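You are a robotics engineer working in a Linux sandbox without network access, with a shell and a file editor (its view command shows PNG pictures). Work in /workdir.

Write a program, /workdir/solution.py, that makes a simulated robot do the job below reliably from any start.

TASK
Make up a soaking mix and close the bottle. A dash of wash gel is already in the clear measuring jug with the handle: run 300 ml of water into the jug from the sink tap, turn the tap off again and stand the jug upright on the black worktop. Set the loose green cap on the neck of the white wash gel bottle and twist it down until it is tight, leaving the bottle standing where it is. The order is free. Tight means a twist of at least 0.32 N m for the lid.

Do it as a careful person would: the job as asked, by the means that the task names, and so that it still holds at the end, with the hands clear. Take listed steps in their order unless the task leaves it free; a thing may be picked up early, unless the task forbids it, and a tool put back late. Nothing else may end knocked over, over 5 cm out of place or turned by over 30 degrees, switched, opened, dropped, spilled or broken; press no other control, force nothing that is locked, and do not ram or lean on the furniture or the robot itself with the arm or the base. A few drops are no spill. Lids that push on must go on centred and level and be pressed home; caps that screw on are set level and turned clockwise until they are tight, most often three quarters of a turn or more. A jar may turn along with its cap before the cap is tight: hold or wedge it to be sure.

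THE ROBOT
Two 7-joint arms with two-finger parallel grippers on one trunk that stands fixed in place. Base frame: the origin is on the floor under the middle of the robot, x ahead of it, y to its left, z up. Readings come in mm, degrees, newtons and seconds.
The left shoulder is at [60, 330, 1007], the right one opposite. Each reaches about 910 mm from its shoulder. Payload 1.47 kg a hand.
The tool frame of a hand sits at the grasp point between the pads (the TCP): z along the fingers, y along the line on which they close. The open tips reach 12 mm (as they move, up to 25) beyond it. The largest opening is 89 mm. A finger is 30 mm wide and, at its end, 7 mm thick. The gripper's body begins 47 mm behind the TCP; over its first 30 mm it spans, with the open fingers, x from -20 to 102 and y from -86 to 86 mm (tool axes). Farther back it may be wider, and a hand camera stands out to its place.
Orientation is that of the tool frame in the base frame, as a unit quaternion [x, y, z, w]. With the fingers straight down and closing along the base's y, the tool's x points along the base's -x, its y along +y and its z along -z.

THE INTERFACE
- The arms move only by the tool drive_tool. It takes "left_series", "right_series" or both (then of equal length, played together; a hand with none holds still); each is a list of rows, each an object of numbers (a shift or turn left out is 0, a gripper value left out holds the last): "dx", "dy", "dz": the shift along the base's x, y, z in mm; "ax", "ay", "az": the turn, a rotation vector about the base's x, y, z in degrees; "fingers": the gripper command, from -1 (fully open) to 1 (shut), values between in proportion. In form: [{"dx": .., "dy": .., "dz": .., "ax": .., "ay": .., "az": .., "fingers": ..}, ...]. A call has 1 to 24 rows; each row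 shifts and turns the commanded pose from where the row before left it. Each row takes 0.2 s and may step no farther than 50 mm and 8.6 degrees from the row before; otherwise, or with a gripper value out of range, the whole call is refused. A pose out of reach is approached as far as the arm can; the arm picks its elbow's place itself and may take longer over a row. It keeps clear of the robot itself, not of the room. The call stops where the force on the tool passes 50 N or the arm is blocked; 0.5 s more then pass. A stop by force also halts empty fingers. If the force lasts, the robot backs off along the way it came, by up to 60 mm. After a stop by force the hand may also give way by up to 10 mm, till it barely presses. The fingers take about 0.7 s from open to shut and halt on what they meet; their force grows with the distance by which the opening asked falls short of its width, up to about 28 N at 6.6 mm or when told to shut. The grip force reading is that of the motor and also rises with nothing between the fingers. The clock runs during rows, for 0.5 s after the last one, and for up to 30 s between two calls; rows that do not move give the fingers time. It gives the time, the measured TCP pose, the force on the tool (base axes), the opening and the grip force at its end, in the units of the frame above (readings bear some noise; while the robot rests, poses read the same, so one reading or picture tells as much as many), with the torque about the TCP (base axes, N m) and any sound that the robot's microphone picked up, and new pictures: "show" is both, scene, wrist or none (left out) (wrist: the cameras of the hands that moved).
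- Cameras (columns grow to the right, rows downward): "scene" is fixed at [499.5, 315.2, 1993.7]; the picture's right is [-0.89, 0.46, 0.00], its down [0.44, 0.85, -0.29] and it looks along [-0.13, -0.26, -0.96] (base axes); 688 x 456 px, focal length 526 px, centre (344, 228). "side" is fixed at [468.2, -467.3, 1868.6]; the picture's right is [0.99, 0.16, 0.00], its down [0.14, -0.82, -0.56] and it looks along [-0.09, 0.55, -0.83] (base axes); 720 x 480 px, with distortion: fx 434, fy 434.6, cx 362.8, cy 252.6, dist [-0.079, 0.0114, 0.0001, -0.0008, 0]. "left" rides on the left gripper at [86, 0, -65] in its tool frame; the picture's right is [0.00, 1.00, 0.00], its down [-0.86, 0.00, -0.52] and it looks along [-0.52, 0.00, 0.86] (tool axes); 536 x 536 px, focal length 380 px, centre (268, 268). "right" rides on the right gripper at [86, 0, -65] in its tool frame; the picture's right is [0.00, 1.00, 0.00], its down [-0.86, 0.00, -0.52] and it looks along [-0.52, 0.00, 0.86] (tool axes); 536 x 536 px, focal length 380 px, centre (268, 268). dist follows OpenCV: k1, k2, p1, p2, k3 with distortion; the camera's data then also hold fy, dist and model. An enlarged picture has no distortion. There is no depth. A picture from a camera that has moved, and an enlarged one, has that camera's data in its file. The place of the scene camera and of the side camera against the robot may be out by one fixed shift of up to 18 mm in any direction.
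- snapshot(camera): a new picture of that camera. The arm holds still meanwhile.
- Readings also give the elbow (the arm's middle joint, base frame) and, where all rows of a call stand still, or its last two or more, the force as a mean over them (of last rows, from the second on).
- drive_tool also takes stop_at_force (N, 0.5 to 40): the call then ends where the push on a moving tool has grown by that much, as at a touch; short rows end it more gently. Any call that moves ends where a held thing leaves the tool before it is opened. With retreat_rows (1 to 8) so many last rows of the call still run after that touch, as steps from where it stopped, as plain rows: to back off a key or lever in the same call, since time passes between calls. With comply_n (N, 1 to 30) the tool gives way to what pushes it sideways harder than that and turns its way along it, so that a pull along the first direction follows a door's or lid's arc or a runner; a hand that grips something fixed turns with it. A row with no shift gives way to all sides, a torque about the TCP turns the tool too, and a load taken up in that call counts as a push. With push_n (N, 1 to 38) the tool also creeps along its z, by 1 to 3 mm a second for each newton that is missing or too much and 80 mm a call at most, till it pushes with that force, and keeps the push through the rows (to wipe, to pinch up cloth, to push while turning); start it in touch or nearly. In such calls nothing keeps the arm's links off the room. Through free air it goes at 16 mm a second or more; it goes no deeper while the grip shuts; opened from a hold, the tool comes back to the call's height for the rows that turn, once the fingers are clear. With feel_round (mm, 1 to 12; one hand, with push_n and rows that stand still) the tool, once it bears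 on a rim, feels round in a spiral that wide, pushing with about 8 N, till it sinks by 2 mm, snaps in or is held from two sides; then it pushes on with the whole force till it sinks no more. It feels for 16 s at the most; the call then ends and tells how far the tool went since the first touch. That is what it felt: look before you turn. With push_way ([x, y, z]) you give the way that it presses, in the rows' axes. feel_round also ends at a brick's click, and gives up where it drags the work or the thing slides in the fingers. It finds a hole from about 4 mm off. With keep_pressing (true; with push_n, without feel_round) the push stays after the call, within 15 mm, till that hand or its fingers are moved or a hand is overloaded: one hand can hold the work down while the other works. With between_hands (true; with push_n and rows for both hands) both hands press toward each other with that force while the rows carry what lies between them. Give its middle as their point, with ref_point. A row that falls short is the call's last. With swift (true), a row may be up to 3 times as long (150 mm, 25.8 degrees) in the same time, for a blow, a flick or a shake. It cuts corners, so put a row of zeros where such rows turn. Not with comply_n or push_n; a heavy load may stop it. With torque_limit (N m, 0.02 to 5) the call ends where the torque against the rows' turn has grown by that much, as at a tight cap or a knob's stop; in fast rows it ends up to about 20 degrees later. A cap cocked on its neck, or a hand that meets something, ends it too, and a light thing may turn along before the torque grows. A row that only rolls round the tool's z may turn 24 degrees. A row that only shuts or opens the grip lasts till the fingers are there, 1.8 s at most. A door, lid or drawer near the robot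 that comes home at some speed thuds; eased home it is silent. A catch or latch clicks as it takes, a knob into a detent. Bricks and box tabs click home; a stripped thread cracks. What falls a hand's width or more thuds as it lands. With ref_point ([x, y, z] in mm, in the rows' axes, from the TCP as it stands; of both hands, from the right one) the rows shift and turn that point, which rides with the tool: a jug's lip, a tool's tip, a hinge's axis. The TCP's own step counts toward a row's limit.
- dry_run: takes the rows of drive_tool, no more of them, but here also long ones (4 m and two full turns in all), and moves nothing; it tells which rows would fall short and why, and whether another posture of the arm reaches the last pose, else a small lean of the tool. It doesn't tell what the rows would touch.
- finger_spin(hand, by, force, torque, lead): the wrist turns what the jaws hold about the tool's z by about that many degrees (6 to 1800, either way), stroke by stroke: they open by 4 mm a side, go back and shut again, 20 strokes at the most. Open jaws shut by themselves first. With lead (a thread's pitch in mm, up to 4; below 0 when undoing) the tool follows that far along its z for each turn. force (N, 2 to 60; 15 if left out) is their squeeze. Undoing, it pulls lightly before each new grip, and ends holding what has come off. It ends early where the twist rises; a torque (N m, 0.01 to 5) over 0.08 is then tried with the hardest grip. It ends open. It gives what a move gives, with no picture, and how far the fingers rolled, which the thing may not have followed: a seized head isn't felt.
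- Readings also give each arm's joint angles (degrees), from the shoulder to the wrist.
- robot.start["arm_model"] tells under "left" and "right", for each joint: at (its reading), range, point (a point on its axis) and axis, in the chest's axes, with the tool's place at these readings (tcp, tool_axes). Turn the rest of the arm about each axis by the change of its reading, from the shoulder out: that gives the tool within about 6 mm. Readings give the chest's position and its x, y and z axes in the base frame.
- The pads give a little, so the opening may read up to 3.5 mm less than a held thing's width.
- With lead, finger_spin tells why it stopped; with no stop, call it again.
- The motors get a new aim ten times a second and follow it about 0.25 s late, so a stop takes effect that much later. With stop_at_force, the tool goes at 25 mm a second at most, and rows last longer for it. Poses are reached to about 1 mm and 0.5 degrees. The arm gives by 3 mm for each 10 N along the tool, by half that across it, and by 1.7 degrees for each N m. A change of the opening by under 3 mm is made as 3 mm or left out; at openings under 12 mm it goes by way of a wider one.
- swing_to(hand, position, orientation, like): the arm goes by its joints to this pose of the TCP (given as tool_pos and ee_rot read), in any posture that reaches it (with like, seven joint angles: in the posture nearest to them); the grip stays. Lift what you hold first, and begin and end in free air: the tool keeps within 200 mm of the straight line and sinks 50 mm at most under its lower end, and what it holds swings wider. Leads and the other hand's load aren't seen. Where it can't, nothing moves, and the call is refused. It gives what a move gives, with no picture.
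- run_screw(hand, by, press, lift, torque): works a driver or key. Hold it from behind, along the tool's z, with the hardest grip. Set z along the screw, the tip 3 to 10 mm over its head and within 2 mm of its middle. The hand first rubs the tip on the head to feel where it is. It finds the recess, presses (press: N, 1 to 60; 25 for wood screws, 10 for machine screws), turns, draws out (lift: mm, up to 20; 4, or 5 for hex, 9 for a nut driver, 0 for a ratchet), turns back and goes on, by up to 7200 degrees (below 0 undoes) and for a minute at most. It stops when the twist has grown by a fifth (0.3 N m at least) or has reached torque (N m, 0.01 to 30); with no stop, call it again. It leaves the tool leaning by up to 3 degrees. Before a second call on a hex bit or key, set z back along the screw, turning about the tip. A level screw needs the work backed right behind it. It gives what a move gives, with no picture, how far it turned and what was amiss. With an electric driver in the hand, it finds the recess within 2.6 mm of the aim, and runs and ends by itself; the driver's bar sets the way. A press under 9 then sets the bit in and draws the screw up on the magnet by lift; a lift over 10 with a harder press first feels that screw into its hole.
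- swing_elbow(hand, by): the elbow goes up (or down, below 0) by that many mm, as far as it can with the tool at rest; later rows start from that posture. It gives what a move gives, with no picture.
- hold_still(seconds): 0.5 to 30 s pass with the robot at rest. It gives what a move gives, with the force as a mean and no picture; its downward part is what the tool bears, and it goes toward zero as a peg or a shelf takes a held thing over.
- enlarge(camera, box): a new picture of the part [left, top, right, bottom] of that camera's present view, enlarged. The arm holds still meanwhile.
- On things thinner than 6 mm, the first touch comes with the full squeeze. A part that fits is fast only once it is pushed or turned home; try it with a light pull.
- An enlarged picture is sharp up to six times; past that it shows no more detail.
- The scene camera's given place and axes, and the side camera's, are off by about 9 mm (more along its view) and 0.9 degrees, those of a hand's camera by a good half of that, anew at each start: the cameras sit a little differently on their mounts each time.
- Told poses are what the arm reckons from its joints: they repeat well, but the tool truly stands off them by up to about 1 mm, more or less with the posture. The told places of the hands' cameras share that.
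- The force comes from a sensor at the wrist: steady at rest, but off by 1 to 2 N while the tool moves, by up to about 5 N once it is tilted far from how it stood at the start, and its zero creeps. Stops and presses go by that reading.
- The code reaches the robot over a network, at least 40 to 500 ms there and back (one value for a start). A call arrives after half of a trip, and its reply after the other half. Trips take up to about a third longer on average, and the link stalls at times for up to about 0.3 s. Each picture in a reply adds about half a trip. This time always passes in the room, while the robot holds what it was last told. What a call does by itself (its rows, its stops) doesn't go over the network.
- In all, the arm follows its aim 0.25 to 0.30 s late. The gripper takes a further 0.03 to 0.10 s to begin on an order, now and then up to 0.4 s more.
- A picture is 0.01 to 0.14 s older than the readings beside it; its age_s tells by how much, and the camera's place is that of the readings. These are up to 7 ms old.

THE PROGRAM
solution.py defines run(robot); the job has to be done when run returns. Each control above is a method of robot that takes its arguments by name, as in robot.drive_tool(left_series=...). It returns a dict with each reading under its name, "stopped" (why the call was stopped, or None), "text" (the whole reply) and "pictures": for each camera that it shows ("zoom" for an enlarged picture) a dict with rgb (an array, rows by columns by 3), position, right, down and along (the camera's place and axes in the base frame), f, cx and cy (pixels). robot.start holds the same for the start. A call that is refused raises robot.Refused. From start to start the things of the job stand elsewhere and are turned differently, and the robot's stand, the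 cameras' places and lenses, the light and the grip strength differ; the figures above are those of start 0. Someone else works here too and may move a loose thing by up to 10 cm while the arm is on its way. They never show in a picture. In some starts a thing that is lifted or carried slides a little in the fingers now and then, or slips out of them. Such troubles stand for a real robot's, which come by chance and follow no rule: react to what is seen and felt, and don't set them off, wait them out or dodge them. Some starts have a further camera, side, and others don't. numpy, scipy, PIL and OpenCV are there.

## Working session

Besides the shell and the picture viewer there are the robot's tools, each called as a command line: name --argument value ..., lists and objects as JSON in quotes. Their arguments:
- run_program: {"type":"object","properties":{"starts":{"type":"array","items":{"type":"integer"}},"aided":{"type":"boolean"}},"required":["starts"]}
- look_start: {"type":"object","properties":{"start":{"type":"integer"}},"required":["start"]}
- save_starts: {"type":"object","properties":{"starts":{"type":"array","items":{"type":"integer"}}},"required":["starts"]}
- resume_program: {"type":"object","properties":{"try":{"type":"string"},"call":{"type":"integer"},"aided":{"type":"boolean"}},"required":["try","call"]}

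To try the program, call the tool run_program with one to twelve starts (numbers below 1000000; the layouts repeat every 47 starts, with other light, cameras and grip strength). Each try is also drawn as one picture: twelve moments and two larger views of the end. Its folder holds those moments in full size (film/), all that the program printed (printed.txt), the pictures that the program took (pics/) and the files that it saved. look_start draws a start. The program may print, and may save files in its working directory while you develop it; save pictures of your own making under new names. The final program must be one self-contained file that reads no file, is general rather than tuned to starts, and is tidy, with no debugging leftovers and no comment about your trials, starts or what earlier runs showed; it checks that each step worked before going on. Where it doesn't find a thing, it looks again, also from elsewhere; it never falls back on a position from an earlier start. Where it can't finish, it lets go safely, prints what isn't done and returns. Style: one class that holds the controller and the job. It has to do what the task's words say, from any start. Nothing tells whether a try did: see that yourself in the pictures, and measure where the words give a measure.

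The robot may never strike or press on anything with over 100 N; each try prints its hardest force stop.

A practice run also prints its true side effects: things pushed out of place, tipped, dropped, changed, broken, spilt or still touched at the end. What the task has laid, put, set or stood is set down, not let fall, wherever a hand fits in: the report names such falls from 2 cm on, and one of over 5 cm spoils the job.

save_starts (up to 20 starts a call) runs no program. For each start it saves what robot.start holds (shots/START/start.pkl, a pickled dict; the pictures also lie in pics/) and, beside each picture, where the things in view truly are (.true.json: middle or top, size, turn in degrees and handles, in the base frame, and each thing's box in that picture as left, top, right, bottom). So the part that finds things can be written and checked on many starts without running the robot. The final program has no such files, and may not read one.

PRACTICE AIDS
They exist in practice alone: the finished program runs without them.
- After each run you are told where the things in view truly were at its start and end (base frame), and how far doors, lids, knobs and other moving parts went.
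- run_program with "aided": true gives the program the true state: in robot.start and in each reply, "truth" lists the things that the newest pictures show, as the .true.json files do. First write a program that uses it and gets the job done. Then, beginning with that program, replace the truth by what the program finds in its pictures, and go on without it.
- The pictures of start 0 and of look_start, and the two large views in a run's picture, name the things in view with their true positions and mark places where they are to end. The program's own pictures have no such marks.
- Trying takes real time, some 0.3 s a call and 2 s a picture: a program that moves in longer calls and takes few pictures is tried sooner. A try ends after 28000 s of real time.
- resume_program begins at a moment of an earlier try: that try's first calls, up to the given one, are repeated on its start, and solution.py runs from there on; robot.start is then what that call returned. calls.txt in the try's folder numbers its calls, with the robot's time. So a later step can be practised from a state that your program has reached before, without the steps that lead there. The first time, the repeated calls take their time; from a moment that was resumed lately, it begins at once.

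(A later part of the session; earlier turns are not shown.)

```bash
cd /workdir && cat src/a_head.py src/c_ctrl.py
```

```text
"""Runs 300 ml of tap water into the measuring jug and screws the cap onto the wash gel bottle.

Lengths are in mm, angles in degrees, forces in N and torques in N m. A pose is a pair (place, axes).
"""
import itertools
import time

import cv2
import numpy as np
from scipy.ndimage import map_coordinates
from scipy.spatial.transform import Rotation

LEFT, RIGHT = "left", "right"
JUG, BOTTLE, CAP, CUP, TAP = "jug", "bottle", "cap", "cup", "tap"
UP = np.array([0.0, 0.0, 1.0])

# The job.
WATER = 300.0
WATER_WEIGHT = 0.00981
TIGHT = 0.32

# The robot: the widest opening, the place of the force sensor, a hand camera's place and axes (right, down,
# along) in the tool frame, and the least bend of the elbow joint that a plan may ask for.
OPEN = 88.8
SENSOR_PLACE = np.array([0.0, 0.0, -165.0])
CAMERA_PLACE = np.array([86.0, 0.0, -65.0])
CAMERA_AXES = np.array([[0.0, 1.0, 0.0], [-0.856, 0.0, -0.517], [-0.517, 0.0, 0.856]]).T
ELBOW_STRAIGHT = 30.0

# Ways between two poses: the least height in between, and the share by which both ends are drawn to the shoulder.
DETOURS = [(0, 0), (1200, 0), (1290, 0), (1290, 0.2), (1380, 0.2)]

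# Where the hand cameras look from: eye, target and facing.
SINK_VIEWS = [((560, -400, 1420), (690, -240, 920), 15), ((470, -260, 1430), (600, -230, 920), 0)]
WORKTOP_VIEWS = [((420, 380, 1420), (450, 390, 920), 0), ((580, 390, 1390), (630, 400, 920), 0),
                 ((580, 130, 1390), (630, 100, 920), -20), ((420, 110, 1420), (450, 80, 920), -20)]

# The loose things: radii, and heights above the floor as they stand on the worktop.
WORKTOP = 920.0
JUG_RADIUS, JUG_TOP, JUG_TAPER = 52.5, 1050.0, 3.5
JUG_HANDLE = [((55, 0, 1030), (90, 0, 1030), 8), ((90, 0, 1030), (90, 0, 955), 8)]
BOTTLE_RADIUS, BOTTLE_SHOULDER, NECK_RADIUS, NECK_TOP = 33.0, 1050.0, 16.0, 1118.0
CAP_RADIUS, CAP_HEIGHT, CAP_OVERLAP = 19.0, 16.0, 9.5
CUP_RADIUS, CUP_TOP = 30.0, 990.0

# The sink unit in its own frame: the origin is on the floor under the tap, and x points to the back wall.
SPOUT = (-217, -22, 1124)
LEVER_PIVOT, LEVER_GRIP = (0, -59, 992), (-69, -59, 1008)
LEVER_GRIP_AXES = Rotation.from_euler("yx", (30, -120), degrees=True).as_matrix()
TAP_BEND = [(-108.5 * (1 - np.cos(a)), -11 * (1 - np.cos(a)), 1130 + 104 * np.sin(a)) for a in np.linspace(0, np.pi, 7)]
TAP_RODS = [((0, 0, 920), (0, 0, 1030), 22), ((0, 0, 1030), TAP_BEND[0], 12), ((0, 0, 992), (0, -52, 992), 20),
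            ((0, -59, 1000), (-83, -59, 1008), 12)] + [(a, b, 12) for a, b in zip(TAP_BEND, TAP_BEND[1:])]
SOAP_DISH, SOAP_RADIUS = (20, -155, 990), 62.0
BACK_WALL, SIDE_WALL, SHELF_FRONT, SHELF_BOTTOM = 109.0, -394.0, -131.0, 1560.0
JUG_STANDS = list(itertools.product(range(-340, 1, 40), range(360, 881, 40)))


def unit(v):
    v = np.asarray(v, float)
    return v / np.maximum(np.linalg.norm(v, axis=-1, keepdims=True), 1e-9)


def heading(angle):
    """The level unit vector (or vectors) at this azimuth."""
    a = np.radians(angle)
    return np.stack([np.cos(a), np.sin(a), np.zeros_like(a)], -1)


def azimuth(v):
    return float(np.degrees(np.arctan2(v[1], v[0])))


def wrap(angle):
    return (angle + 180) % 360 - 180


def turn(vector):
    """The rotation matrix of a rotation vector."""
    return cv2.Rodrigues(np.radians(np.asarray(vector, float)))[0]


def turn_between(start, end):
    """The rotation vector that takes one orientation to another."""
    return Rotation.from_matrix(end @ start.T).as_rotvec(degrees=True)


def placed(points, place):
    """Points of a thing's own frame in the base frame; the place is x, y and the turn about the vertical."""
    return np.asarray(points, float) @ turn(UP * place[2]).T + (place[0], place[1], 0)


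def shifted(pose, by):
    return pose[0] + by, pose[1]


def backed(pose, by):
    """The pose drawn back along its fingers."""
    return shifted(pose, -by * pose[1][:, 2])


def swivelled(pose, centre, rotation):
    """The pose after a turn about a point."""
    return centre + turn(rotation) @ (pose[0] - centre), turn(rotation) @ pose[1]


def leaning(facing, tilt):
    """A tool that points down with its camera on the side `facing`, its tips swung that way by `tilt`."""
    return turn(UP * facing) @ turn((0, -tilt, 0)) @ np.diag([1.0, -1.0, -1.0])


def looking(eye, target, facing):
    """The tool pose that has its camera at `eye`, aimed at `target`, with the picture's top toward `facing`."""
    along = unit(np.subtract(target, eye))
    down = unit(along * (along @ heading(facing)) - heading(facing))
    axes = np.array([np.cross(down, along), down, along]).T @ CAMERA_AXES.T
    return np.asarray(eye, float) - axes @ CAMERA_PLACE, axes


def glide(start, end, long_way=False, step=35.0, swivel=7.0):
    """The poses on the straight way to another pose; a turn about the vertical keeps a held thing level."""
    (p0, a0), (p1, a1) = start, end
    twist = wrap(2 * azimuth(Rotation.from_matrix(a1 @ a0.T).as_quat()[:1:-1]))
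    swing = turn_between(a0, turn(-UP * twist) @ a1)
    if long_way:
        twist -= np.copysign(360.0, twist)
    n = int(max(np.linalg.norm(p1 - p0) / step, np.hypot(np.linalg.norm(swing), twist) / swivel)) + 1
    return [(p0 + (p1 - p0) * t, turn(UP * twist * t) @ turn(swing * t) @ a0) for t in np.arange(1, n + 1) / n]


def tip_depth(gap):
    """How far the finger tips reach past the TCP at this opening."""
    return np.sqrt(55.0 ** 2 - (gap / 2 - 9) ** 2) - 30.2


def hand_balls(gap):
    """Balls (x, y, z, radius) in the tool frame that cover the hand at this opening."""
    tip = tip_depth(gap)
    balls = [(93, 0, -82, 22), (62, 0, -106, 13), (-38, 0, -102, 25), (0, 0, -70, 28), (0, 0, -170, 52),
             (0, 0, -215, 46), (0, 0, -252, 46)]
    for side in (-1, 1):
        for x in (-10, 10):
            balls.append((x, side * (gap / 2 + 3.5), tip - 6, 6))
            balls += [(x, side * (gap / 2 + 6.5), tip - back, 7.5) for back in (19, 31, 43)]
        balls += [(0, side * (gap / 2 + 12), tip - 56, 15), (0, side * (42 + 0.38 * gap), -46 - 0.25 * gap, 13),
                  (0, side * 30, -70, 29), (0, side * 26, -100, 34), (0, side * 20, -128, 40)]
    return np.array(balls, float)


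def jug_balls(place, grip):
    """Balls in the tool frame that cover the jug standing at `place` in a hand at the pose `grip`."""
    points = [heading(a) * (32 + z / 14) + UP * (WORKTOP + z) for a in range(0, 360, 45) for z in (15, 48, 82, 115)]
    points += [(85, 0, z) for z in (960, 985, 1010, 1030)]
    return np.c_[(placed(points, place) - grip[0]) @ grip[1], np.full(len(points), 15.0)]


class SoakingMix:
    """The controller of both arms, and the job. A step that goes wrong raises RuntimeError."""

    def __init__(self, robot):
        self.robot = robot
        self.state = robot.start
        chest, chest_axes = np.array(self.state["chest position"]), np.array(self.state["chest axes"])
        self.arms = {hand: dict(at=np.array(m["at"]), limits=np.array(m["range"]).T,
                                points=chest + np.array(m["point"]) @ chest_axes,
                                axes=unit(np.array(m["axis"]) @ chest_axes),
                                tcp=chest + np.array(m["tcp"]) @ chest_axes,
                                tool=(np.array(m["tool_axes"]) @ chest_axes).T)
                     for hand, m in robot.start["arm_model"].items()}
        self.mounts = {}
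        self.places = {}
        self.water = 0.0
        self.cap_is_on = False

    # ---- Readings and plain moves

    def reading(self, hand, name):
        return np.array(self.state[f"{hand}_{name}"], float)

    def pose(self, hand):
        return self.reading(hand, "tool_pos"), Rotation.from_quat(self.reading(hand, "ee_rot")).as_matrix()

    def posture(self, hand):
        return self.pose(hand), self.reading(hand, "joint angles")

    def gap(self, hand):
        return float(self.reading(hand, "finger_gap"))

    def rest(self, seconds=0.5):
        self.state = self.robot.hold_still(seconds=seconds)

    def force(self, hand, seconds=0.5):
        """The mean upward force on the resting tool."""
        self.rest(seconds)
        return self.reading(hand, "mean force")[2]

    @staticmethod
    def row(shift=(0, 0, 0), rotation=(0, 0, 0)):
        return dict(zip(("dx", "dy", "dz", "ax", "ay", "az"), map(float, (*shift, *rotation))))

    def drive(self, hand, rows, **options):
        """Plays rows of any number. Returns why they were stopped, or None."""
        for first in range(0, len(rows), 24):
            self.state = self.robot.drive_tool(**{f"{hand}_series": rows[first:first + 24]}, **options)
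            if self.state["stopped"]:
                break
        return self.state["stopped"]

    def follow(self, hand, poses, **options):
        """Goes through these poses. Returns why it was stopped, or None."""
        poses = [self.pose(hand)] + list(poses)
        rows = [self.row(p1 - p0, turn_between(a0, a1)) for (p0, a0), (p1, a1) in zip(poses, poses[1:])]
        return self.drive(hand, rows, **options)

    def move(self, hand, pose, step=15.0, **options):
        """Goes straight to a pose. Returns why it was stopped, or None."""
        return self.follow(hand, glide(self.pose(hand), pose, step=step), **options)

    def settle(self, hand, pose, within):
        """Trims the tool's place. Each move lands with some scatter, so only a part of the miss is taken up."""
        for _ in range(5):
            miss = pose[0] - self.pose(hand)[0]
            if np.linalg.norm(miss) < within:
                return
            self.drive(hand, [self.row(miss - unit(miss) * min(np.linalg.norm(miss) / 2, 0.6))])

    def reach_for(self, hand, pose, what):
        """Goes straight to a pose, and backs out again if something is in the way."""
        start = self.pose(hand)
        if self.move(hand, pose, 5.0, stop_at_force=6.0) or np.linalg.norm(self.pose(hand)[0] - pose[0]) > 5:
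            self.move(hand, start)
            raise RuntimeError(f"the {hand} hand did not get to the {what}")
        self.settle(hand, pose, 1.0)

    def swivel(self, hand, centre, rotation, step, **options):
        """Turns the tool about a point, in one call. Returns why it was stopped, or None."""
        n = min(24, int(np.linalg.norm(rotation) / step) + 1)
        return self.drive(hand, [self.row(rotation=rotation / n)] * n,
                          ref_point=(centre - self.pose(hand)[0]).tolist(), **options)

    def set_fingers(self, hand, gap):
        self.drive(hand, [dict(fingers=float(np.clip(1 - 2 * gap / OPEN, -1, 1)))])

    # ---- Kinematics and planning

    def forward(self, hand, joints):
        """The tool's place and axes, and each joint's point and axis, at these joint angles."""
        arm = self.arms[hand]
        rotation, shift, points, axes = np.eye(3), np.zeros(3), [], []
        for point, axis, angle in zip(arm["points"], arm["axes"], joints - arm["at"]):
            points.append(rotation @ point + shift)
            axes.append(rotation @ axis)
            rotation = rotation @ turn(axis * angle)
            shift = points[-1] - rotation @ point
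        return rotation @ arm["tcp"] + shift, rotation @ arm["tool"], np.array(points), np.array(axes)

    def inverse(self, hand, pose, joints):
        """Joint angles close to these that reach the pose clear of the joints' stops, or None."""
        low, high = self.arms[hand]["limits"] + [[8], [-8]]
        low[3] = ELBOW_STRAIGHT
        low, high, start = np.minimum(low, joints), np.maximum(high, joints), joints
        for _ in range(15):
            place, tool, points, axes = self.forward(hand, joints)
            miss = np.r_[(pose[0] - place) / 300, cv2.Rodrigues(pose[1] @ tool.T)[0].ravel()]
            if np.abs(miss).max() < 2e-3:
                return joints if np.abs(joints - start).max() < 35 else None
            jacobian = np.r_[np.cross(axes, place - points).T / 300, axes.T]
            step = np.degrees(jacobian.T @ np.linalg.solve(jacobian @ jacobian.T + 5e-4 * np.eye(6), miss))
            joints = np.clip(joints + step * min(1, 20 / np.abs(step).max()), low, high)
        return None

    def shoulder(self, hand):
        return self.arms[hand]["points"][1]

    def body(self, hand, pose, joints, balls):
        """The balls of the hand at this pose in the base frame, with balls along the forearm if joints are given."""
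        balls = np.c_[pose[0] + balls[:, :3] @ pose[1].T, balls[:, 3]]
        if joints is None:
            return balls
        elbow, wrist = self.forward(hand, joints)[2][3:5]
        return np.r_[balls, np.c_[np.linspace(elbow, wrist, 7), np.full(7, 55.0)]]

    def clearance(self, hand, balls, skip=()):
        """The least distance from these balls to the room, the other arm and the things not named in `skip`."""
        points, other = balls[:, :3], LEFT if hand == RIGHT else RIGHT
        rods = [(b[:3], b[:3], b[3]) for b in self.body(other, *self.posture(other), hand_balls(self.gap(other)))]
        rods += [(self.shoulder(h) - 300 * UP, self.shoulder(h), 75) for h in (LEFT, RIGHT)]
        gaps = [] if WORKTOP in skip else [points[:, 2] - WORKTOP]
        drums = {JUG: [(JUG_RADIUS + 2, JUG_TOP)], CUP: [(CUP_RADIUS, CUP_TOP)],
                 CAP: [(CAP_RADIUS, WORKTOP + CAP_HEIGHT)],
                 BOTTLE: [(BOTTLE_RADIUS, BOTTLE_SHOULDER + 15), (CAP_RADIUS + 3, NECK_TOP + 6)]}
        drums = [(self.places[name], *size) for name in drums if name in self.places and name not in skip
                 for size in drums[name]]
        for name, shape in ((JUG, JUG_HANDLE), (TAP, TAP_RODS)):
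            if name in self.places:
                rods += [(*placed((a, b), self.places[name]), radius) for a, b, radius in shape]
        if TAP in self.places:
            x, y, z = ((points - placed((0, 0, 0), self.places[TAP])) @ turn(UP * self.places[TAP][2])).T
            gaps += [BACK_WALL - x, y - SIDE_WALL, np.maximum(SHELF_FRONT - x, SHELF_BOTTOM - z)]
            drums.append((placed(SOAP_DISH, self.places[TAP]), SOAP_RADIUS, SOAP_DISH[2]))
        for place, radius, top in drums:
            beside = np.linalg.norm(points[:, :2] - place[:2], axis=1) - radius
            gaps.append(np.hypot(np.maximum(beside, 0), np.maximum(points[:, 2] - top, 0)))
        starts, ends, radii = map(np.array, zip(*rods))
        offsets, spans = points[:, None] - starts, ends - starts
        along = np.clip(np.sum(offsets * spans, 2) / np.maximum(np.sum(spans ** 2, 1), 1), 0, 1)
        gaps.append(np.min(np.linalg.norm(offsets - along[..., None] * spans, axis=2) - radii, 1))
        return np.min(np.min(gaps, 0) - balls[:, 3])

    def trace(self, hand, posture, poses, balls, skip=()):
        """The posture at the end of these poses and the clearance along them; None and -inf if out of reach."""
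        joints, bodies = posture[1], []
        for pose in poses:
            joints = self.inverse(hand, pose, joints)
            if joints is None:
                return None, -np.inf
            bodies.append(self.body(hand, pose, joints, balls))
        return (poses[-1], joints), self.clearance(hand, np.concatenate(bodies), skip)

    def straight(self, hand, posture, goal, balls, skip=()):
        """The posture after a straight move, or None if that move is not free."""
        if posture is None:
            return None
        end, room = self.trace(hand, posture, glide(posture[0], goal, step=20.0), balls, skip)
        return end if room > 6 else None

    def route(self, hand, posture, goal, balls):
        """The poses of a free way to the goal, direct or over the things, and the posture there; or two Nones."""
        if posture is None:
            return None, None
        ends = min(self.clearance(hand, self.body(hand, pose, None, balls)) for pose in (posture[0], goal))
        best, most_room = (None, None), min(6, ends - 2)
        for long_way, (height, pull) in itertools.product((False, True), DETOURS):
            start, end = [(np.r_[(p + (self.shoulder(hand) - p) * pull)[:2], max(p[2], height)], axes)
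                          for p, axes in (posture[0], goal)]
            poses = glide(start, end, long_way)
            if height:
                poses = glide(posture[0], start) + poses + glide(end, goal)
            there, room = self.trace(hand, posture, poses, balls)
            if room > most_room:
                best, most_room = (poses, there), room
            if most_room > min(35, ends - 2) and best[0]:
                break
        return best

    def travel(self, hand, goal, load=()):
        """Takes the hand, with the balls of what it carries, along a free way to the goal."""
        poses, _ = self.route(hand, self.posture(hand), goal, np.vstack([hand_balls(self.gap(hand)), *load]))
        if poses is None:
            raise RuntimeError(f"the {hand} hand finds no free way")
        stopped = self.follow(hand, poses)
        if stopped or np.linalg.norm(self.pose(hand)[0] - goal[0]) > 10:
            raise RuntimeError(f"the {hand} hand did not arrive: {stopped}")
```

```bash
cd /workdir && cat src/e_jug.py src/f_cap.py
```

```text
    # ---- The water

    def at_sink(self, point):
        return placed(point, self.places[TAP])

    @staticmethod
    def rim_grip(place, side, facing, tilt):
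        """The pose that pinches the jug's rim at the azimuth `side`, square to its sloping wall."""
        axes = turn(heading(side + 90) * JUG_TAPER) @ leaning(facing, tilt)
        return placed((0, 0, JUG_TOP - 10), place) + heading(side) * (JUG_RADIUS - 3) - heading(facing) * 2, axes

    @staticmethod
    def carried(grip, centre, goal, twist):
        """The pose in which a hand that has the jug by `grip` holds it turned and with its rim's centre at `goal`."""
        return shifted(swivelled(grip, centre, UP * twist), goal - centre)

    def under_spout(self, grip, side, facing, twist):
        """The poses that hold the jug, turned by `twist`, in front of the spout and under it."""
        centre = placed((0, 0, JUG_TOP), self.places[JUG])
        goal = np.r_[self.at_sink(SPOUT)[:2], JUG_TOP + 25] - 14 * heading(facing + twist) + 5 * heading(side + twist)
        under = self.carried(grip, centre, goal, twist)
        return shifted(under, -110 * heading(facing + twist)), under

    def plan_jug(self):
        """Side, facing and tilt of a grip on the jug, and the turn with which it can be held under the spout."""
        place, fingers, grips = self.places[JUG], hand_balls(33), []
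        to_spout = azimuth(self.at_sink(SPOUT) - self.shoulder(LEFT))
        for facing, way, tilt in itertools.product(to_spout + np.arange(-180, 180, 12), (-90, 90), (40, 50)):
            grip = self.rim_grip(place, facing + way, facing, tilt)
            room = self.clearance(LEFT, self.body(LEFT, grip, None, fingers), [JUG])
            if room > 10:
                cost = abs(facing - to_spout) / 10 + (way > 0) * 8 + (tilt - 40) / 2 - min(room, 30)
                grips.append((cost, facing + way, facing, tilt))
        for _, side, facing, tilt in sorted(grips):
            grip = self.rim_grip(place, side, facing, tilt)
            _, above = self.route(LEFT, self.posture(LEFT), shifted(grip, 65 * UP), fingers)
            lifted = self.straight(LEFT, self.straight(LEFT, above, grip, fingers, [JUG]),
                                   shifted(grip, 25 * UP), fingers, [JUG])
            loaded = np.r_[hand_balls(9), jug_balls(place, grip)]
            for twist in to_spout - facing + np.array([0, -15, 15, -30]):
                before, under = self.under_spout(grip, side, facing, twist)
                del self.places[JUG]
                there = self.straight(LEFT, self.route(LEFT, lifted, before, loaded)[1], under, loaded)
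                self.places[JUG] = place
                if there:
                    return side, facing, tilt, twist
        raise RuntimeError("no grip on the jug takes it to the spout")

    def lever_grip(self):
        """The pose of the right hand with one finger above the shut lever and one below it."""
        return self.at_sink(LEVER_GRIP), turn(UP * self.places[TAP][2]) @ LEVER_GRIP_AXES

    def straddle_lever(self):
        self.set_fingers(RIGHT, 62)
        self.travel(RIGHT, backed(self.lever_grip(), 70))
        self.reach_for(RIGHT, self.lever_grip(), "lever")

    def lift_lever(self, angle):
        return self.swivel(RIGHT, self.at_sink(LEVER_PIVOT), heading(self.places[TAP][2] + 90) * angle, 5.0)

    def pour(self, empty):
        """Opens the tap to a gentle flow, follows the jug's weight, and shuts the tap just in time."""
        wanted, lift, flow, weighed = np.clip((WATER - self.water) / 6, 2, 12), 0.0, 0.0, []
        try:
            while True:
                if not lift or len(weighed) > 1 and flow < 0.6 * wanted and WATER - self.water > 5 * wanted:
                    change = (wanted - max(flow, 0)) / 2.5 + (0 if lift else 3.5)
                    lift, weighed = lift + change, []
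                    if self.lift_lever(change) or lift > 25:
                        raise RuntimeError("no water gets into the jug")
                self.water = (empty - self.force(LEFT)) / WATER_WEIGHT
                weighed.append((self.state["time"], self.water))
                if self.gap(LEFT) < 2:
                    raise RuntimeError("the jug slipped from the fingers")
                if len(weighed) > 1:
                    flow = np.polyfit(*np.transpose(weighed[-8:]), 1)[0]
                    cycle = weighed[-1][0] - weighed[-2][0]
                    left = (WATER - self.water) / max(flow, 0.5) - cycle - 0.4
                    if left < cycle + 0.3:
                        time.sleep(max(left, 0))
                        return
        finally:
            self.lift_lever(-lift - 4)

    def run_water(self):
        """Works the tap till the jug in the left hand has gained the water's weight, and leaves it shut."""
        empty = self.force(LEFT, 1.5) + self.water * WATER_WEIGHT
        self.set_fingers(RIGHT, 0)
        if not 24 < self.gap(RIGHT) < 46:
            raise RuntimeError("the fingers did not close on the lever")
        self.pour(empty)
        self.set_fingers(RIGHT, 62)
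        first, self.water = ((empty - self.force(LEFT, 1.5)) / WATER_WEIGHT for _ in range(2))

    def stand_jug(self, grip, place):
        """Stands the jug, taken from `place` by `grip`, on a free part of the worktop."""
        centre, load = placed((0, 0, JUG_TOP), place), jug_balls(place, grip)
        loaded, stands = np.r_[hand_balls(9), load], []
        others = [self.places[name][:2] for name in (BOTTLE, CAP, CUP) if name in self.places]
        if BOTTLE in self.places:
            others += list(np.linspace(self.places[BOTTLE][:2], self.shoulder(RIGHT)[:2], 12))
        for spot in self.at_sink([(x, y, JUG_TOP) for x, y in JUG_STANDS]):
            room = min([np.linalg.norm(spot[:2] - other) for other in others], default=np.inf)
            stands.append((np.linalg.norm(spot - self.pose(LEFT)[0]) / 10 - min(room, 170), tuple(spot)))
        for (_, spot), aside in itertools.product(sorted(stands), (0, -40, 40)):
            twist = azimuth(spot - self.shoulder(LEFT)) + aside - azimuth(grip[1][:, 2])
            down = self.carried(grip, centre, np.array(spot), twist)
            above = self.route(LEFT, self.posture(LEFT), shifted(down, 30 * UP), loaded)[1]
            if self.straight(LEFT, self.straight(LEFT, above, down, loaded, [WORKTOP]), shifted(down, 65 * UP),
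                             hand_balls(33)):
                break
        else:
            raise RuntimeError("there is no free place for the jug")
        self.travel(LEFT, shifted(down, 30 * UP), load)
        touched = self.move(LEFT, shifted(down, -8 * UP), 1.6, stop_at_force=3.0)
        self.set_fingers(LEFT, 33)
        self.move(LEFT, shifted(self.pose(LEFT), 65 * UP))
        self.places[JUG] = np.r_[spot[:2], place[2] + twist]
        if not touched:
            raise RuntimeError("the jug was not felt to meet the worktop")

    def fill_jug(self):
        """Holds the jug under the spout with the left hand while the right one works the tap."""
        self.survey(JUG)
        self.straddle_lever()
        side, facing, tilt, twist = self.plan_jug()
        self.set_fingers(LEFT, 33)
        self.travel(LEFT, shifted(self.rim_grip(self.places[JUG], side, facing, tilt), 65 * UP))
        self.confirm(JUG)
        grip = self.rim_grip(self.places[JUG], side, facing, tilt)
        before, under = self.under_spout(grip, side, facing, twist)
        self.reach_for(LEFT, grip, JUG)
        self.set_fingers(LEFT, 0)
        if not 3 < self.gap(LEFT) < 16:
            raise RuntimeError("the fingers did not close on the jug's rim")
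        place = self.places.pop(JUG)
        self.move(LEFT, shifted(grip, 25 * UP))
        self.travel(LEFT, before, jug_balls(place, grip))
        self.move(LEFT, under)
        self.run_water()
        self.set_fingers(RIGHT, 62)
        self.move(RIGHT, backed(self.lever_grip(), 70))
        self.travel(RIGHT, looking(*SINK_VIEWS[0]))
        self.move(LEFT, before)
        self.stand_jug(grip, place)

    # ---- The cap

    @staticmethod
    def cap_grip(foot, facing, tilt):
        """The pose that holds a cap whose underside is centred at `foot`, the fingers ending just short of that."""
        axes, inset = leaning(facing, tilt), min(tilt / 3, 8.0)
        rise = 2.5 + (16 - inset) * np.sin(np.radians(tilt))
        return foot + rise * UP - axes @ (-inset, 0, tip_depth(2 * CAP_RADIUS)), axes

    def neck(self, depth=0.0):
        return placed((0, 0, NECK_TOP - depth), self.places[BOTTLE])

    def over_neck(self, facing, tilt):
        """The pose from which the left camera sees the bottle's neck past a held cap."""
        return self.cap_grip(self.neck() + 35 * UP - 35 * heading(facing), facing, tilt)

    def plan_strokes(self, posture, tilt):
        """The facing to start from and the length of a turning stroke on the bottle's neck, or None."""
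        outward, fingers = azimuth(self.neck() - self.shoulder(LEFT)), hand_balls(52)
        for stroke, aside in itertools.product((100, 70, 45), (0, 40, -40, 80, -80)):
            facing = outward + aside + stroke / 2
            first, last = (self.cap_grip(self.neck(CAP_OVERLAP), f, tilt) for f in (facing, facing - stroke))
            there = self.route(LEFT, posture, self.over_neck(facing, tilt), fingers)[1]
            for pose in (shifted(first, 40 * UP), first, last, shifted(last, 40 * UP)):
                there = self.straight(LEFT, there, pose, fingers, [BOTTLE])
            if there:
                return facing, stroke
        return None

    def plan_cap(self):
        """The tilt and facing of a grip on the loose cap that also serves on the neck, and the strokes there."""
        foot, fingers = placed((0, 0, WORKTOP), self.places[CAP]), hand_balls(58)
        outward = azimuth(foot - self.shoulder(LEFT))
        for least_room, tilt in itertools.product((20, 8), (0, 15, 25, 35, 45)):
            if not self.plan_strokes(self.posture(LEFT), tilt):
                continue
            for facing in outward + np.array(sorted(range(-165, 181, 15), key=abs)):
                grip = self.cap_grip(foot, facing, tilt)
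                if self.clearance(LEFT, self.body(LEFT, grip, None, fingers), [CAP, WORKTOP]) < least_room:
                    continue
                before = backed(grip, 60)
                above = self.route(LEFT, self.posture(LEFT), before, fingers)[1]
                strokes = self.straight(LEFT, above, grip, fingers, [CAP, WORKTOP]) and self.plan_strokes(above, tilt)
                if strokes:
                    return tilt, facing, strokes
        raise RuntimeError("no grip on the cap takes it to the bottle")

    def take_cap(self, facing, tilt):
        grip = self.cap_grip(placed((0, 0, WORKTOP), self.places[CAP]), facing, tilt)
        self.set_fingers(LEFT, 58)
        self.travel(LEFT, backed(grip, 60))
        self.confirm(CAP)
        grip = self.cap_grip(placed((0, 0, WORKTOP), self.places[CAP]), facing, tilt)
        self.reach_for(LEFT, grip, CAP)
        self.set_fingers(LEFT, 0)
        self.move(LEFT, backed(grip, 60))
        del self.places[CAP]
        self.check_cap_held()

    def check_cap_held(self):
        if abs(self.gap(LEFT) - 2 * CAP_RADIUS) > 4:
            raise RuntimeError("the cap is not between the fingers")

    def bottle_grip(self, facing, tilt, short):
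        return self.neck(NECK_TOP - BOTTLE_SHOULDER + 18) - short * heading(facing), leaning(facing, tilt)

    def hold_bottle(self):
        """Takes the standing bottle by its body with the right hand. Returns False if it is out of reach."""
        outward, fingers, grips = azimuth(self.neck() - self.shoulder(RIGHT)), hand_balls(OPEN), []
        for aside, tilt, short in itertools.product(range(-90, 91, 6), (90, 84), (3, 11)):
            grip = self.bottle_grip(outward + aside, tilt, short)
            bodies = [self.body(RIGHT, backed(grip, back), None, fingers) for back in (0, 35, 70)]
            room = self.clearance(RIGHT, np.concatenate(bodies), [BOTTLE])
            if room > 8 and np.linalg.norm(grip[0] - self.shoulder(RIGHT)) < 910:
                grips.append((abs(aside) / 10 + (90 - tilt + short) / 2 - min(room, 30), outward + aside, tilt, short))
        for _, *choice in sorted(grips)[:40]:
            grip = self.bottle_grip(*choice)
            before = backed(grip, 70)
            there = self.route(RIGHT, self.posture(RIGHT), before, fingers)[1]
            if self.straight(RIGHT, there, grip, fingers, [BOTTLE]):
                break
        else:
            return False
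        self.set_fingers(RIGHT, OPEN)
        self.travel(RIGHT, before)
        self.confirm(BOTTLE)
        self.reach_for(RIGHT, self.bottle_grip(*choice), BOTTLE)
        self.set_fingers(RIGHT, 72)
        self.set_fingers(RIGHT, 0)
        if abs(self.gap(RIGHT) - 2 * BOTTLE_RADIUS) > 6:
            raise RuntimeError("the fingers did not close on the bottle")
        return True

    def set_cap_on(self, facing, tilt):
        """Lowers the held cap over the neck. Returns the place of its underside's centre in the tool frame."""
        for attempt in range(7):
            self.move(LEFT, self.over_neck(facing, tilt))
            self.check_cap_held()
            self.confirm(BOTTLE)
            foot, axes = self.cap_in_hand(tilt), leaning(facing, tilt)
            on_rim = self.neck() + heading(120 * attempt + 60 * (attempt > 3)) * np.ceil(attempt / 3) - axes @ foot, axes
            self.follow(LEFT, glide(self.pose(LEFT), shifted(on_rim, 20 * UP), step=15.0)
                        + [shifted(on_rim, height * UP) for height in (13, 8, 5, 4, 4)])
            self.settle(LEFT, shifted(on_rim, 4 * UP), 0.5)
            self.move(LEFT, shifted(on_rim, -(CAP_OVERLAP + 4) * UP), 1.2, stop_at_force=2.5)
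            if on_rim[0][2] - self.pose(LEFT)[0][2] > CAP_OVERLAP - 3:
                self.cap_is_on = True
                return foot
            self.move(LEFT, shifted(on_rim, 20 * UP), 5.0)
        raise RuntimeError("the cap does not go over the neck")

    def twist(self):
        """The reading of the torque that resists a clockwise turn of the left hand about the bottle's axis."""
        self.rest()
        place, axes = self.pose(LEFT)
        sensor = axes @ SENSOR_PLACE / 1000
        at_sensor = self.reading(LEFT, "wrist_torque") - np.cross(sensor, self.reading(LEFT, "wrist_force"))
        return (at_sensor + np.cross((place - self.neck()) / 1000 + sensor, self.reading(LEFT, "mean force")))[2]

    def bear_down(self, force):
        """Lowers the left hand in steps till it pushes with about this force. Returns how far its aim went."""
        depth = 0.0
        for _ in range(10):
            missing = force - self.reading(LEFT, "wrist_force")[2]
            if missing < 1.5:
                break
            step = min(missing / 5, 4.0)
            depth += step
            if self.drive(LEFT, [self.row(-UP * step / 2)] * 2):
                return 0.0
        return depth

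    def regrip_cap(self, facing, tilt):
        """Opens the fingers and takes them round the cap on the neck to this facing."""
        self.set_fingers(LEFT, 52)
        self.swivel(LEFT, self.neck(), UP * wrap(facing - 90 - azimuth(self.pose(LEFT)[1][:, 1])), 8.0)
        self.settle(LEFT, self.cap_grip(self.neck(CAP_OVERLAP + 1), facing, tilt), 1.0)

    def run_cap_down(self, facing, tilt, stroke, push):
        """Turns the gripped cap clockwise, stroke by stroke, till it meets its seat."""
        for _ in range(int(450 / stroke)):
            depth = self.bear_down(push)
            if self.swivel(LEFT, self.neck(), -UP * stroke, 4.5, torque_limit=0.09):
                return
            if depth > 1:
                self.drive(LEFT, [self.row(UP * (depth - 1))])
            self.regrip_cap(facing, tilt)
            self.set_fingers(LEFT, 0)
            self.check_cap_held()

    def tighten_gripped(self, facing, tilt):
        """Tightens the cap of the held bottle in small steps. Returns the twist that it took."""
        self.regrip_cap(facing, tilt)
        slack = self.twist()
        self.set_fingers(LEFT, 0)
        self.check_cap_held()
        for _ in range(12):
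            self.swivel(LEFT, self.neck(), -UP * 3.5, 4.0)
            twist = self.twist()
            if twist - slack > 1.4 * TIGHT:
                break
        self.set_fingers(LEFT, 52)
        return twist - self.twist()

    def tighten_pressed(self, facing, tilt, stroke, gap):
        """Turns the cap with the finger tips on its top, pressing so that the worktop holds the bottle."""
        self.set_fingers(LEFT, 52)
        self.move(LEFT, shifted(self.pose(LEFT), 30 * UP))
        self.set_fingers(LEFT, gap)
        self.confirm(BOTTLE)
        axes = leaning(facing, tilt)
        on_top = self.neck(CAP_OVERLAP + 2.5 - CAP_HEIGHT) - axes @ (-15 if tilt else 0, 0, tip_depth(gap)), axes
        self.move(LEFT, shifted(on_top, 4 * UP))
        self.settle(LEFT, shifted(on_top, 4 * UP), 0.6)
        self.twist()
        depth = self.bear_down(45)
        for _ in range(int(stroke / 7)):
            self.swivel(LEFT, self.neck(), -UP * 7, 3.0)
            twist = self.twist()
        self.drive(LEFT, [self.row(UP * depth / 4)] * 4)
        return twist - self.twist()

    def close_bottle(self):
        self.survey(BOTTLE, CAP)
        tilt, pick_facing, (facing, stroke) = self.plan_cap()
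        self.take_cap(pick_facing, tilt)
        self.travel(LEFT, self.over_neck(facing, tilt))
        self.confirm(BOTTLE)
        held = self.hold_bottle()
        self.set_cap_on(facing, tilt)
        self.run_cap_down(facing, tilt, stroke, 4.0 if held else 13.0)
        if held:
            self.tighten_gripped(facing, tilt)
        else:
            self.tighten_pressed(facing, tilt, min(stroke, 50), 26 if tilt else 16)
        self.move(LEFT, shifted(self.pose(LEFT), 40 * UP))
        if held:
            self.set_fingers(RIGHT, OPEN)
            self.move(RIGHT, backed(self.pose(RIGHT), 70))
        self.confirm(BOTTLE)
```

```bash
cd /workdir && cat dev/aid.py dev/u.py dev/kin.py
```

```text
import json,time
NAMES={'measuring jug':JUG,'wash gel bottle':BOTTLE,'lid':CAP,'sink tap':TAP}
class Logged(SoakingMix):
    def __init__(s,robot):
        super().__init__(robot);s.log=open('log.txt','w');s.true={};s.pics=[]
    def say(s,*a):
        print(*a,file=s.log,flush=True)
    def drive(s,hand,rows,**o):
        t0=time.process_time()
        r=super().drive(hand,rows,**o);st=s.state
        for t in st.get('truth',[]): s.true[t['name']]=t
        s.say(f"{st['time']:6.1f} {hand[0]} n={len(rows)}",{k:v for k,v in o.items() if k not in('ref_point','push_way')} or '',rows[0] if 'fingers' in rows[0] else '',st[hand+'_tool_pos'],'F',st[hand+'_wrist_force'],'T',st[hand+'_wrist_torque'],'g',st[hand+'_finger_gap'],st[hand+'_grasp_force'],'q',np.round(st[hand+'_joint angles']).astype(int).tolist(),st.get('sound') or '',('STOP '+r) if r else '')
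        return r
    def settle(s,hand,pose,w):
        super().settle(hand,pose,w);s.say('   settled',np.round(s.pose(hand)[0]-pose[0],2))
    def twist(s):
        r=super().twist();s.say('   twist %.3f'%r,s.state['left_wrist_torque'],s.state['left_wrist_force'],s.state['left_mean force']);return r
    def force(s,*a):
        r=super().force(*a);s.say('   force %.1f %.3f'%(s.state['time'],r),'water %.1f'%s.water);return r
    def tr(s,*names):
        s.say('    TRUE',[(t['name'],t['centre'],t.get('yaw',t.get('now')),t.get('tilt')) for t in s.state.get('truth',[]) if any(n in t['name'] for n in names)])
for _n in ('plan_jug','plan_cap','hold_bottle','run_water','stand_jug','set_cap_on','run_cap_down','tighten_gripped','tighten_pressed','straddle_lever','take_cap'):
    def _w(f,n):
        def g(s,*a,**k):
            s.say('>>',n);t0=time.process_time();r=f(s,*a,**k);s.say('<<',n,r,'cpu %.1f'%(time.process_time()-t0),'water %.1f'%s.water);return r
        return g
    setattr(Logged,_n,_w(getattr(SoakingMix,_n),_n))
class Aided(Logged):
    def snap(s,hand,tag):
        r=s.robot.snapshot(camera=hand)
        s.pics.append(dict(tag=tag,hand=hand,pos=s.state[hand+'_tool_pos'],rot=s.state[hand+'_ee_rot'],gap=s.gap(hand),truth=r['truth']))
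        json.dump(s.pics,open('log.json','w'))
        seen={};s.state['truth']=r['truth'];s.tr('lid','bottle','jug','tap')
        for t in r['truth']:
            n=CUP if 'cup' in t['name'] else NAMES.get(t['name'])
            if n==TAP: seen[n]=np.array([t['pivot'][0],t['pivot'][1]+43,0.])
            elif 'soap bar' in t['name']: seen[TAP]=np.array([t['centre'][0]-14,t['centre'][1]+159,0.])
            elif n==JUG: seen[n]=np.r_[(np.array(t['centre'])-22*heading(t['yaw']))[:2],t['yaw']]
            elif n==CAP and t['centre'][2]>940: s.captrue=np.array(t['centre'])
            elif n: seen[n]=np.r_[t['centre'][:2],0.]
        return seen
    def find_sink(s):
        for v in SINK_VIEWS[::-1]:
            s.travel(RIGHT,looking(*v));s.places.update(s.snap(RIGHT,'sink'))
    def survey(s,*need):
        s.set_fingers(LEFT,OPEN)
        for v in WORKTOP_VIEWS:
            s.travel(LEFT,looking(*v));s.places.update(s.snap(LEFT,'survey'))
        s.say(s.places)
    def confirm(s,name):
        p=s.snap(LEFT,name)[name]
        if np.linalg.norm(p[:2]-s.places[name][:2])>12: s.say('MOVED',name,p,s.places[name]);raise RuntimeError('moved')
        s.places[name]=p
    def cap_in_hand(s,tilt):
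        p,a=s.pose(LEFT);f=(s.captrue-8*UP-p)@a
        p0,a0=s.cap_grip(np.zeros(3),0,tilt);s.say('foot',f,-p0@a0)
        return f if np.linalg.norm(f+p0@a0)>1.3 else -p0@a0
def resumed(robot,cls=Aided):
    if 'arm_model' not in robot.start:
        robot.start['arm_model']=MODEL
        robot.start.setdefault('chest position',[0.1,0,1007.1]);robot.start.setdefault('chest axes',np.eye(3))
    return cls(robot)
MODEL={'left': {'at': [53.99, -22.5, -17.94, 89.23, -7.36, 112.14, -145.42], 'range': [[-175.0, 175.0], [-116.0, 118.0], [-175.0, 175.0], [-3.0, 181.0], [-175.0, 175.0], [-95.0, 178.0], [-175.0, 175.0]], 'point': [[60.0, 330.0, 0.0], [60.0, 330.0, 0.0], [-5.9, 420.7, 270.7], [34.3, 392.9, 289.8], [277.3, 237.3, 489.9], [277.3, 237.3, 489.9], [339.9, 194.3, 392.9]], 'axis': [[0.0, 0.0, -1.0], [0.8089, 0.588, 0.0], [0.225, -0.3095, -0.9239], [0.6023, 0.7896, -0.1178], [-0.7629, 0.5257, -0.3764], [0.5672, 0.8236, 0.0008], [0.0, -0.001, 1.0]], 'slides': [False, False, False, False, False, False, False], 'tcp': [339.9, 194.5, 243.1], 'tool_axes': [[-1.0, -0.0005, 0.0], [-0.0005, 1.0, 0.001], [0.0, 0.001, -1.0]]}, 'right': {'at': [44.77, -10.47, -8.5, 83.9, -1.58, 106.35, -143.97], 'range': [[-175.0, 175.0], [-116.0, 118.0], [-175.0, 175.0], [-3.0, 181.0], [-175.0, 175.0], [-95.0, 178.0], [-175.0, 175.0]], 'point': [[60.0, -330.0, 0.0], [60.0, -330.0, 0.0], [22.2, -367.5, 288.1], [63.9, -337.1, 297.6], [313.3, -158.8, 468.9], [313.3, -158.8, 468.9], [374.9, -114.1, 372.0]], 'axis': [[0.0, 0.0, 1.0], [-0.7043, 0.7099, 0.0], [-0.129, -0.128, 0.9833], [-0.5934, 0.8045, 0.0269], [0.7763, 0.5631, 0.2833], [-0.5873, 0.8094, 0.0004], [0.0013, 0.0014, -1.0]], 'slides': [False, False, False, False, False, False, False], 'tcp': [375.1, -113.8, 222.2], 'tool_axes': [[-1.0, 0.0012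, -0.0013], [0.0012, 1.0, 0.0014], [0.0013, 0.0014, -1.0]]}}
import pickle,json,glob,numpy as np,cv2,sys,os
def mont(ims,cols):
    h=max(i.shape[0] for i in ims);w=max(i.shape[1] for i in ims)
    rows=(len(ims)+cols-1)//cols
    M=np.zeros((rows*h,cols*w,3),np.uint8)
    for k,i in enumerate(ims): M[k//cols*h:k//cols*h+i.shape[0],k%cols*w:k%cols*w+i.shape[1]]=i
    return M
def loadpic(png):
    d=json.load(open(png[:-4]+'.json'))
    p={k:(np.array(v) if isinstance(v,list) else v) for k,v in d.items()}
    p['rgb']=cv2.imread(png)[:,:,::-1].copy()
    return p
if __name__=='__main__':
    out=sys.argv[1];cols=int(sys.argv[2]);ims=[]
    for f in sys.argv[3:]:
        im=cv2.imread(f); cv2.putText(im,os.path.basename(f)[:-4],(5,18),0,0.6,(0,255,255),1); ims.append(im)
    cv2.imwrite(out,mont(ims,cols))
import numpy as np
from scipy.spatial.transform import Rotation as Rot
def rodr(a,t):
    K=np.array([[0,-a[2],a[1]],[a[2],0,-a[0]],[-a[1],a[0],0]])
    return np.eye(3)+np.sin(t)*K+(1-np.cos(t))*K@K
class Arm:
    def __init__(s,m,chest):
        s.at=np.array(m['at']);s.rng=np.array(m['range']);s.pt=np.array(m['point'])+chest
        s.ax=np.array(m['axis']);s.ax/=np.linalg.norm(s.ax,axis=1)[:,None]
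        s.tcp=np.array(m['tcp'])+chest;s.R=np.array(m['tool_axes']).T
    def fk(s,q):
        R=np.eye(3);t=np.zeros(3);P=[];A=[]
        for i in range(7):
            P.append(R@s.pt[i]+t);A.append(R@s.ax[i])
            r=rodr(s.ax[i],np.radians(q[i]-s.at[i]))
            t=t+R@(s.pt[i]-r@s.pt[i]);R=R@r
        return R@s.tcp+t,R@s.R,np.array(P),np.array(A)
    def ik(s,p,R,q0,it=100,margin=3):
        q=np.array(q0,float)
        for k in range(it):
            p1,R1,P,A=s.fk(q)
            e=np.r_[(p-p1)/300,Rot.from_matrix(R@R1.T).as_rotvec()]
            if np.abs(e).max()<3e-4: return q,True
            J=np.r_[np.cross(A,p1-P).T/300,A.T]
            dq=np.degrees(J.T@np.linalg.solve(J@J.T+1e-3*np.eye(6),e))
            dq*=min(1,15/np.abs(dq).max())
            q=np.clip(q+dq,s.rng[:,0]+margin,s.rng[:,1]-margin)
        return q,False
def frame(z,x):
    z=np.array(z,float);z/=np.linalg.norm(z);x=np.array(x,float);x=x-z*(x@z);x/=np.linalg.norm(x)
    return np.array([x,np.cross(z,x),z]).T
def project(pic,P):
    d=np.asarray(P,float)-pic['position'];z=d@pic['along'];x=d@pic['right']/z;y=d@pic['down']/z
    if 'dist' in pic:
        k1,k2,p1,p2,k3=pic['dist'];r2=x*x+y*y;g=1+k1*r2+k2*r2*r2+k3*r2**3
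        x,y=x*g+2*p1*x*y+p2*(r2+2*x*x),y*g+p1*(r2+2*y*y)+2*p2*x*y
    return np.stack([pic['cx']+pic['f']*x,pic['cy']+pic.get('fy',pic['f'])*y],-1)
def ray(pic,u,v):
    d=pic['along']+pic['right']*(u-pic['cx'])/pic['f']+pic['down']*(v-pic['cy'])/pic['f']
    return d/np.linalg.norm(d)
def onz(pic,u,v,z):
    d=ray(pic,u,v);return pic['position']+d*(z-pic['position'][2])/d[2]
def tri(obs):
    A=np.zeros((3,3));b=np.zeros(3)
    for pic,u,v in obs:
        d=ray(pic,u,v);M=np.eye(3)-np.outer(d,d);A+=M;b+=M@pic['position']
    p=np.linalg.solve(A,b)
    return p,[np.round(project(pic,p)-(u,v),1) for pic,u,v in obs]
```

```bash
cd /workdir && sed -n 60,80p runs/017_start1/calls.txt | cut -c1-200; tail -45 runs/017_start1/log.txt | cut -c1-230
```

```text
60 92.7 s drive_tool
61 93.7 s drive_tool
62 94.7 s drive_tool
63 95.7 s drive_tool
64 96.6 s drive_tool
65 97.6 s drive_tool
66 98.6 s drive_tool
67 99.6 s drive_tool
68 103.2 s drive_tool
69 104.2 s drive_tool
70 105.4 s drive_tool
71 106.6 s drive_tool
72 106.6 s snapshot
73 108.8 s drive_tool
74 109.6 s drive_tool
75 110.4 s drive_tool
76 111.2 s drive_tool
77 112.0 s drive_tool
78 112.8 s drive_tool
79 113.8 s hold_still
80 114.8 s drive_tool
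  99.6 l n=2   [587.8, 475.9, 1133.7] F [0.0, -0.1, 12.2] T [0.05, 0.25, 0.02] g 37.3 25.0 q [-2, 18, -17, 68, 5, 95, 47]  
 103.2 l n=23 {'torque_limit': 0.09}  [587.6, 476.3, 1133.3] F [-0.8, 0.3, 0.7] T [-0.01, 0.02, -0.02] g 37.3 25.2 q [-7, 17, -11, 68, 3, 95, -3]  STOP stopped in row 13 (left hand): the torque grew by the amount asked; the comman
<< run_cap_down None cpu 0.2 water 0.0
>> tighten_pressed
 104.2 l n=1  {'fingers': -0.1711711711711712} [587.7, 476.3, 1133.2] F [0.0, 0.2, 0.1] T [-0.03, 0.0, 0.0] g 52.5 0.0 q [-7, 17, -11, 68, 3, 95, -3]  
 105.4 l n=3   [587.5, 476.7, 1163.2] F [-0.5, 0.1, -0.2] T [-0.01, -0.07, 0.0] g 52.5 0.2 q [-8, 20, -11, 58, 4, 101, -4]  
 106.6 l n=1  {'fingers': 0.6396396396396395} [587.6, 476.7, 1163.2] F [-0.4, 0.2, -0.2] T [-0.02, -0.06, 0.0] g 16.5 0.0 q [-8, 20, -11, 58, 4, 101, -4]  
    TRUE [('measuring jug', [577.0, 69.0, 985.0], -10.0, 0), ('wash gel bottle', [587.0, 477.0, 1019.0], 167.0, 0), ('lid', [587.0, 477.0, 1114.0], 67.0, 0), ('sink tap', [774.0, -283.0, 997.0], -0.0, None)]
 108.8 l n=8   [586.8, 476.0, 1150.3] F [0.0, 0.5, 0.5] T [-0.06, 0.0, 0.0] g 16.5 0.2 q [-3, 20, -17, 62, 6, 99, 47]  
 109.6 l n=1   [586.9, 476.1, 1150.1] F [-0.1, 0.3, -0.1] T [-0.04, -0.01, 0.0] g 16.5 0.1 q [-3, 20, -17, 62, 6, 99, 46]  
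 110.4 l n=1   [586.5, 477.0, 1151.2] F [-0.1, 0.3, -0.2] T [-0.05, -0.02, 0.0] g 16.5 0.0 q [-4, 20, -17, 62, 6, 100, 46]  
 111.2 l n=1   [587.4, 477.7, 1149.9] F [-0.2, 0.3, -0.3] T [-0.03, -0.02, 0.0] g 16.5 0.0 q [-4, 20, -17, 62, 6, 100, 46]  
 112.0 l n=1   [587.0, 476.3, 1151.0] F [-0.1, 0.4, -0.1] T [-0.05, -0.01, 0.0] g 16.5 0.1 q [-4, 20, -17, 62, 6, 100, 46]  
 112.8 l n=1   [586.3, 477.2, 1151.0] F [-0.1, 0.3, -0.1] T [-0.04, -0.01, 0.0] g 16.5 0.1 q [-4, 20, -17, 62, 6, 100, 46]  
   settled [-0.7   0.2   0.21]
   twist -0.000 [-0.04, -0.03, 0.0] [-0.2, 0.3, -0.1] [-0.12, 0.26, -0.12]
 114.8 l n=2   [586.6, 477.3, 1147.0] F [-0.1, 0.1, -0.2] T [-0.02, -0.01, 0.01] g 16.5 0.1 q [-3, 19, -17, 63, 6, 99, 46]  
 115.8 l n=2   [586.4, 477.2, 1146.4] F [0.6, 0.4, 5.1] T [-0.01, -0.02, 0.01] g 16.5 0.2 q [-3, 19, -17, 64, 6, 98, 46]  
 116.8 l n=2   [586.3, 477.2, 1146.3] F [0.7, 0.3, 9.4] T [-0.02, 0.0, 0.01] g 16.5 0.3 q [-3, 19, -17, 64, 6, 98, 46]  
 117.8 l n=2   [586.1, 477.2, 1146.2] F [0.1, 0.0, 14.6] T [-0.03, 0.05, 0.02] g 16.5 0.8 q [-3, 18, -17, 65, 6, 97, 46]  
 118.7 l n=2   [585.9, 477.2, 1146.1] F [-0.9, 0.0, 19.6] T [-0.07, 0.08, 0.01] g 16.8 1.1 q [-3, 18, -17, 65, 6, 97, 46]  
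 120.3 l n=2   [584.7, 477.7, 1145.5] F [-3.4, 0.4, 26.8] T [-0.17, 0.18, -0.03] g 16.8 8.5 q [-3, 17, -17, 67, 5, 96, 47]  
 121.3 l n=2   [584.7, 477.7, 1145.9] F [-2.6, 0.2, 30.3] T [-0.19, 0.26, 0.03] g 12.5 2.4 q [-3, 17, -17, 67, 5, 96, 47]  
 122.3 l n=2   [584.6, 477.7, 1145.8] F [-3.4, 0.3, 34.3] T [-0.26, 0.3, 0.04] g 12.9 3.1 q [-3, 17, -17, 67, 5, 95, 47]  
 123.3 l n=2   [584.6, 477.7, 1145.8] F [-5.5, -1.0, 37.1] T [-0.26, 0.41, 0.04] g 12.5 2.6 q [-3, 17, -17, 67, 5, 95, 47]  
 124.3 l n=2   [584.4, 477.8, 1145.8] F [-3.8, 0.0, 38.5] T [-0.28, 0.36, 0.03] g 13.2 4.2 q [-3, 17, -17, 68, 5, 95, 47]  
 125.5 l n=3   [584.7, 478.2, 1145.7] F [-5.4, -1.0, 38.3] T [-0.24, 0.4, 0.23] g 12.9 3.1 q [-4, 17, -17, 67, 5, 95, 40]  
   twist 0.159 [-0.25, 0.42, 0.15] [-5.1, -0.8, 38.3] [-5.21, -0.78, 38.3]
 127.7 l n=3   [585.4, 478.4, 1145.8] F [-3.0, 1.1, 38.3] T [-0.29, 0.36, 0.23] g 12.9 2.9 q [-4, 17, -16, 67, 5, 95, 34]  
   twist 0.193 [-0.29, 0.37, 0.19] [-3.0, 0.9, 38.2] [-3.09, 0.94, 38.25]
 130.0 l n=3   [585.9, 477.8, 1145.6] F [-2.8, 0.0, 37.9] T [-0.34, 0.33, 0.27] g 12.9 2.8 q [-4, 17, -15, 67, 5, 95, 27]  
   twist 0.243 [-0.35, 0.31, 0.24] [-2.6, 0.0, 37.9] [-2.5, -0.09, 37.96]
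 132.3 l n=3   [586.9, 477.3, 1145.7] F [1.6, 0.1, 37.0] T [-0.34, 0.27, 0.2] g 12.9 2.8 q [-5, 17, -14, 67, 5, 95, 20]  
   twist 0.180 [-0.39, 0.26, 0.18] [1.6, 0.0, 37.8] [1.57, -0.09, 37.82]
 134.6 l n=3   [587.7, 476.0, 1145.7] F [2.9, -2.2, 37.6] T [-0.43, 0.25, 0.23] g 12.9 3.2 q [-6, 17, -14, 67, 5, 95, 13]  
   twist 0.188 [-0.41, 0.31, 0.19] [0.4, -2.7, 38.0] [0.66, -2.6, 37.88]
 136.8 l n=3   [588.0, 474.7, 1145.5] F [1.3, -3.4, 38.0] T [-0.44, 0.3, 0.27] g 12.9 3.1 q [-6, 17, -13, 67, 5, 95, 6]  
   twist 0.249 [-0.45, 0.28, 0.25] [1.2, -3.2, 37.9] [1.25, -3.25, 37.97]
 139.1 l n=3   [587.6, 473.0, 1145.7] F [1.4, -4.8, 37.9] T [-0.55, 0.32, 0.24] g 12.9 2.8 q [-7, 16, -12, 67, 4, 95, -1]  
   twist 0.154 [-0.54, 0.33, 0.15] [1.3, -4.9, 38.1] [1.6, -4.95, 38.12]
 141.6 l n=4   [587.0, 478.4, 1150.6] F [-0.1, 0.0, -0.4] T [-0.01, -0.01, 0.0] g 16.5 0.1 q [-8, 20, -12, 61, 4, 100, -1]  STOP stopped in row 4 (left hand): the held thing left the tool; the commanded pose is now the measured on
   twist 0.000 [0.0, -0.01, 0.0] [-0.1, 0.0, -0.2] [-0.12, 0.1, -0.19]
<< tighten_pressed 0.15357715255449694 cpu 0.2 water 0.0
 143.8 l n=3   [586.6, 477.8, 1190.7] F [-0.4, 0.0, 0.0] T [-0.02, -0.04, 0.0] g 16.5 0.1 q [-10, 26, -12, 44, 6, 110, -1]  
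    TRUE [('measuring jug', [577.0, 69.0, 985.0], -10.0, 0), ('wash gel bottle', [587.0, 475.0, 1019.0], 153.0, 0), ('lid', [587.0, 475.0, 1114.0], 44.0, 0), ('sink tap', [774.0, -283.0, 997.0], -0.0, None)]
```

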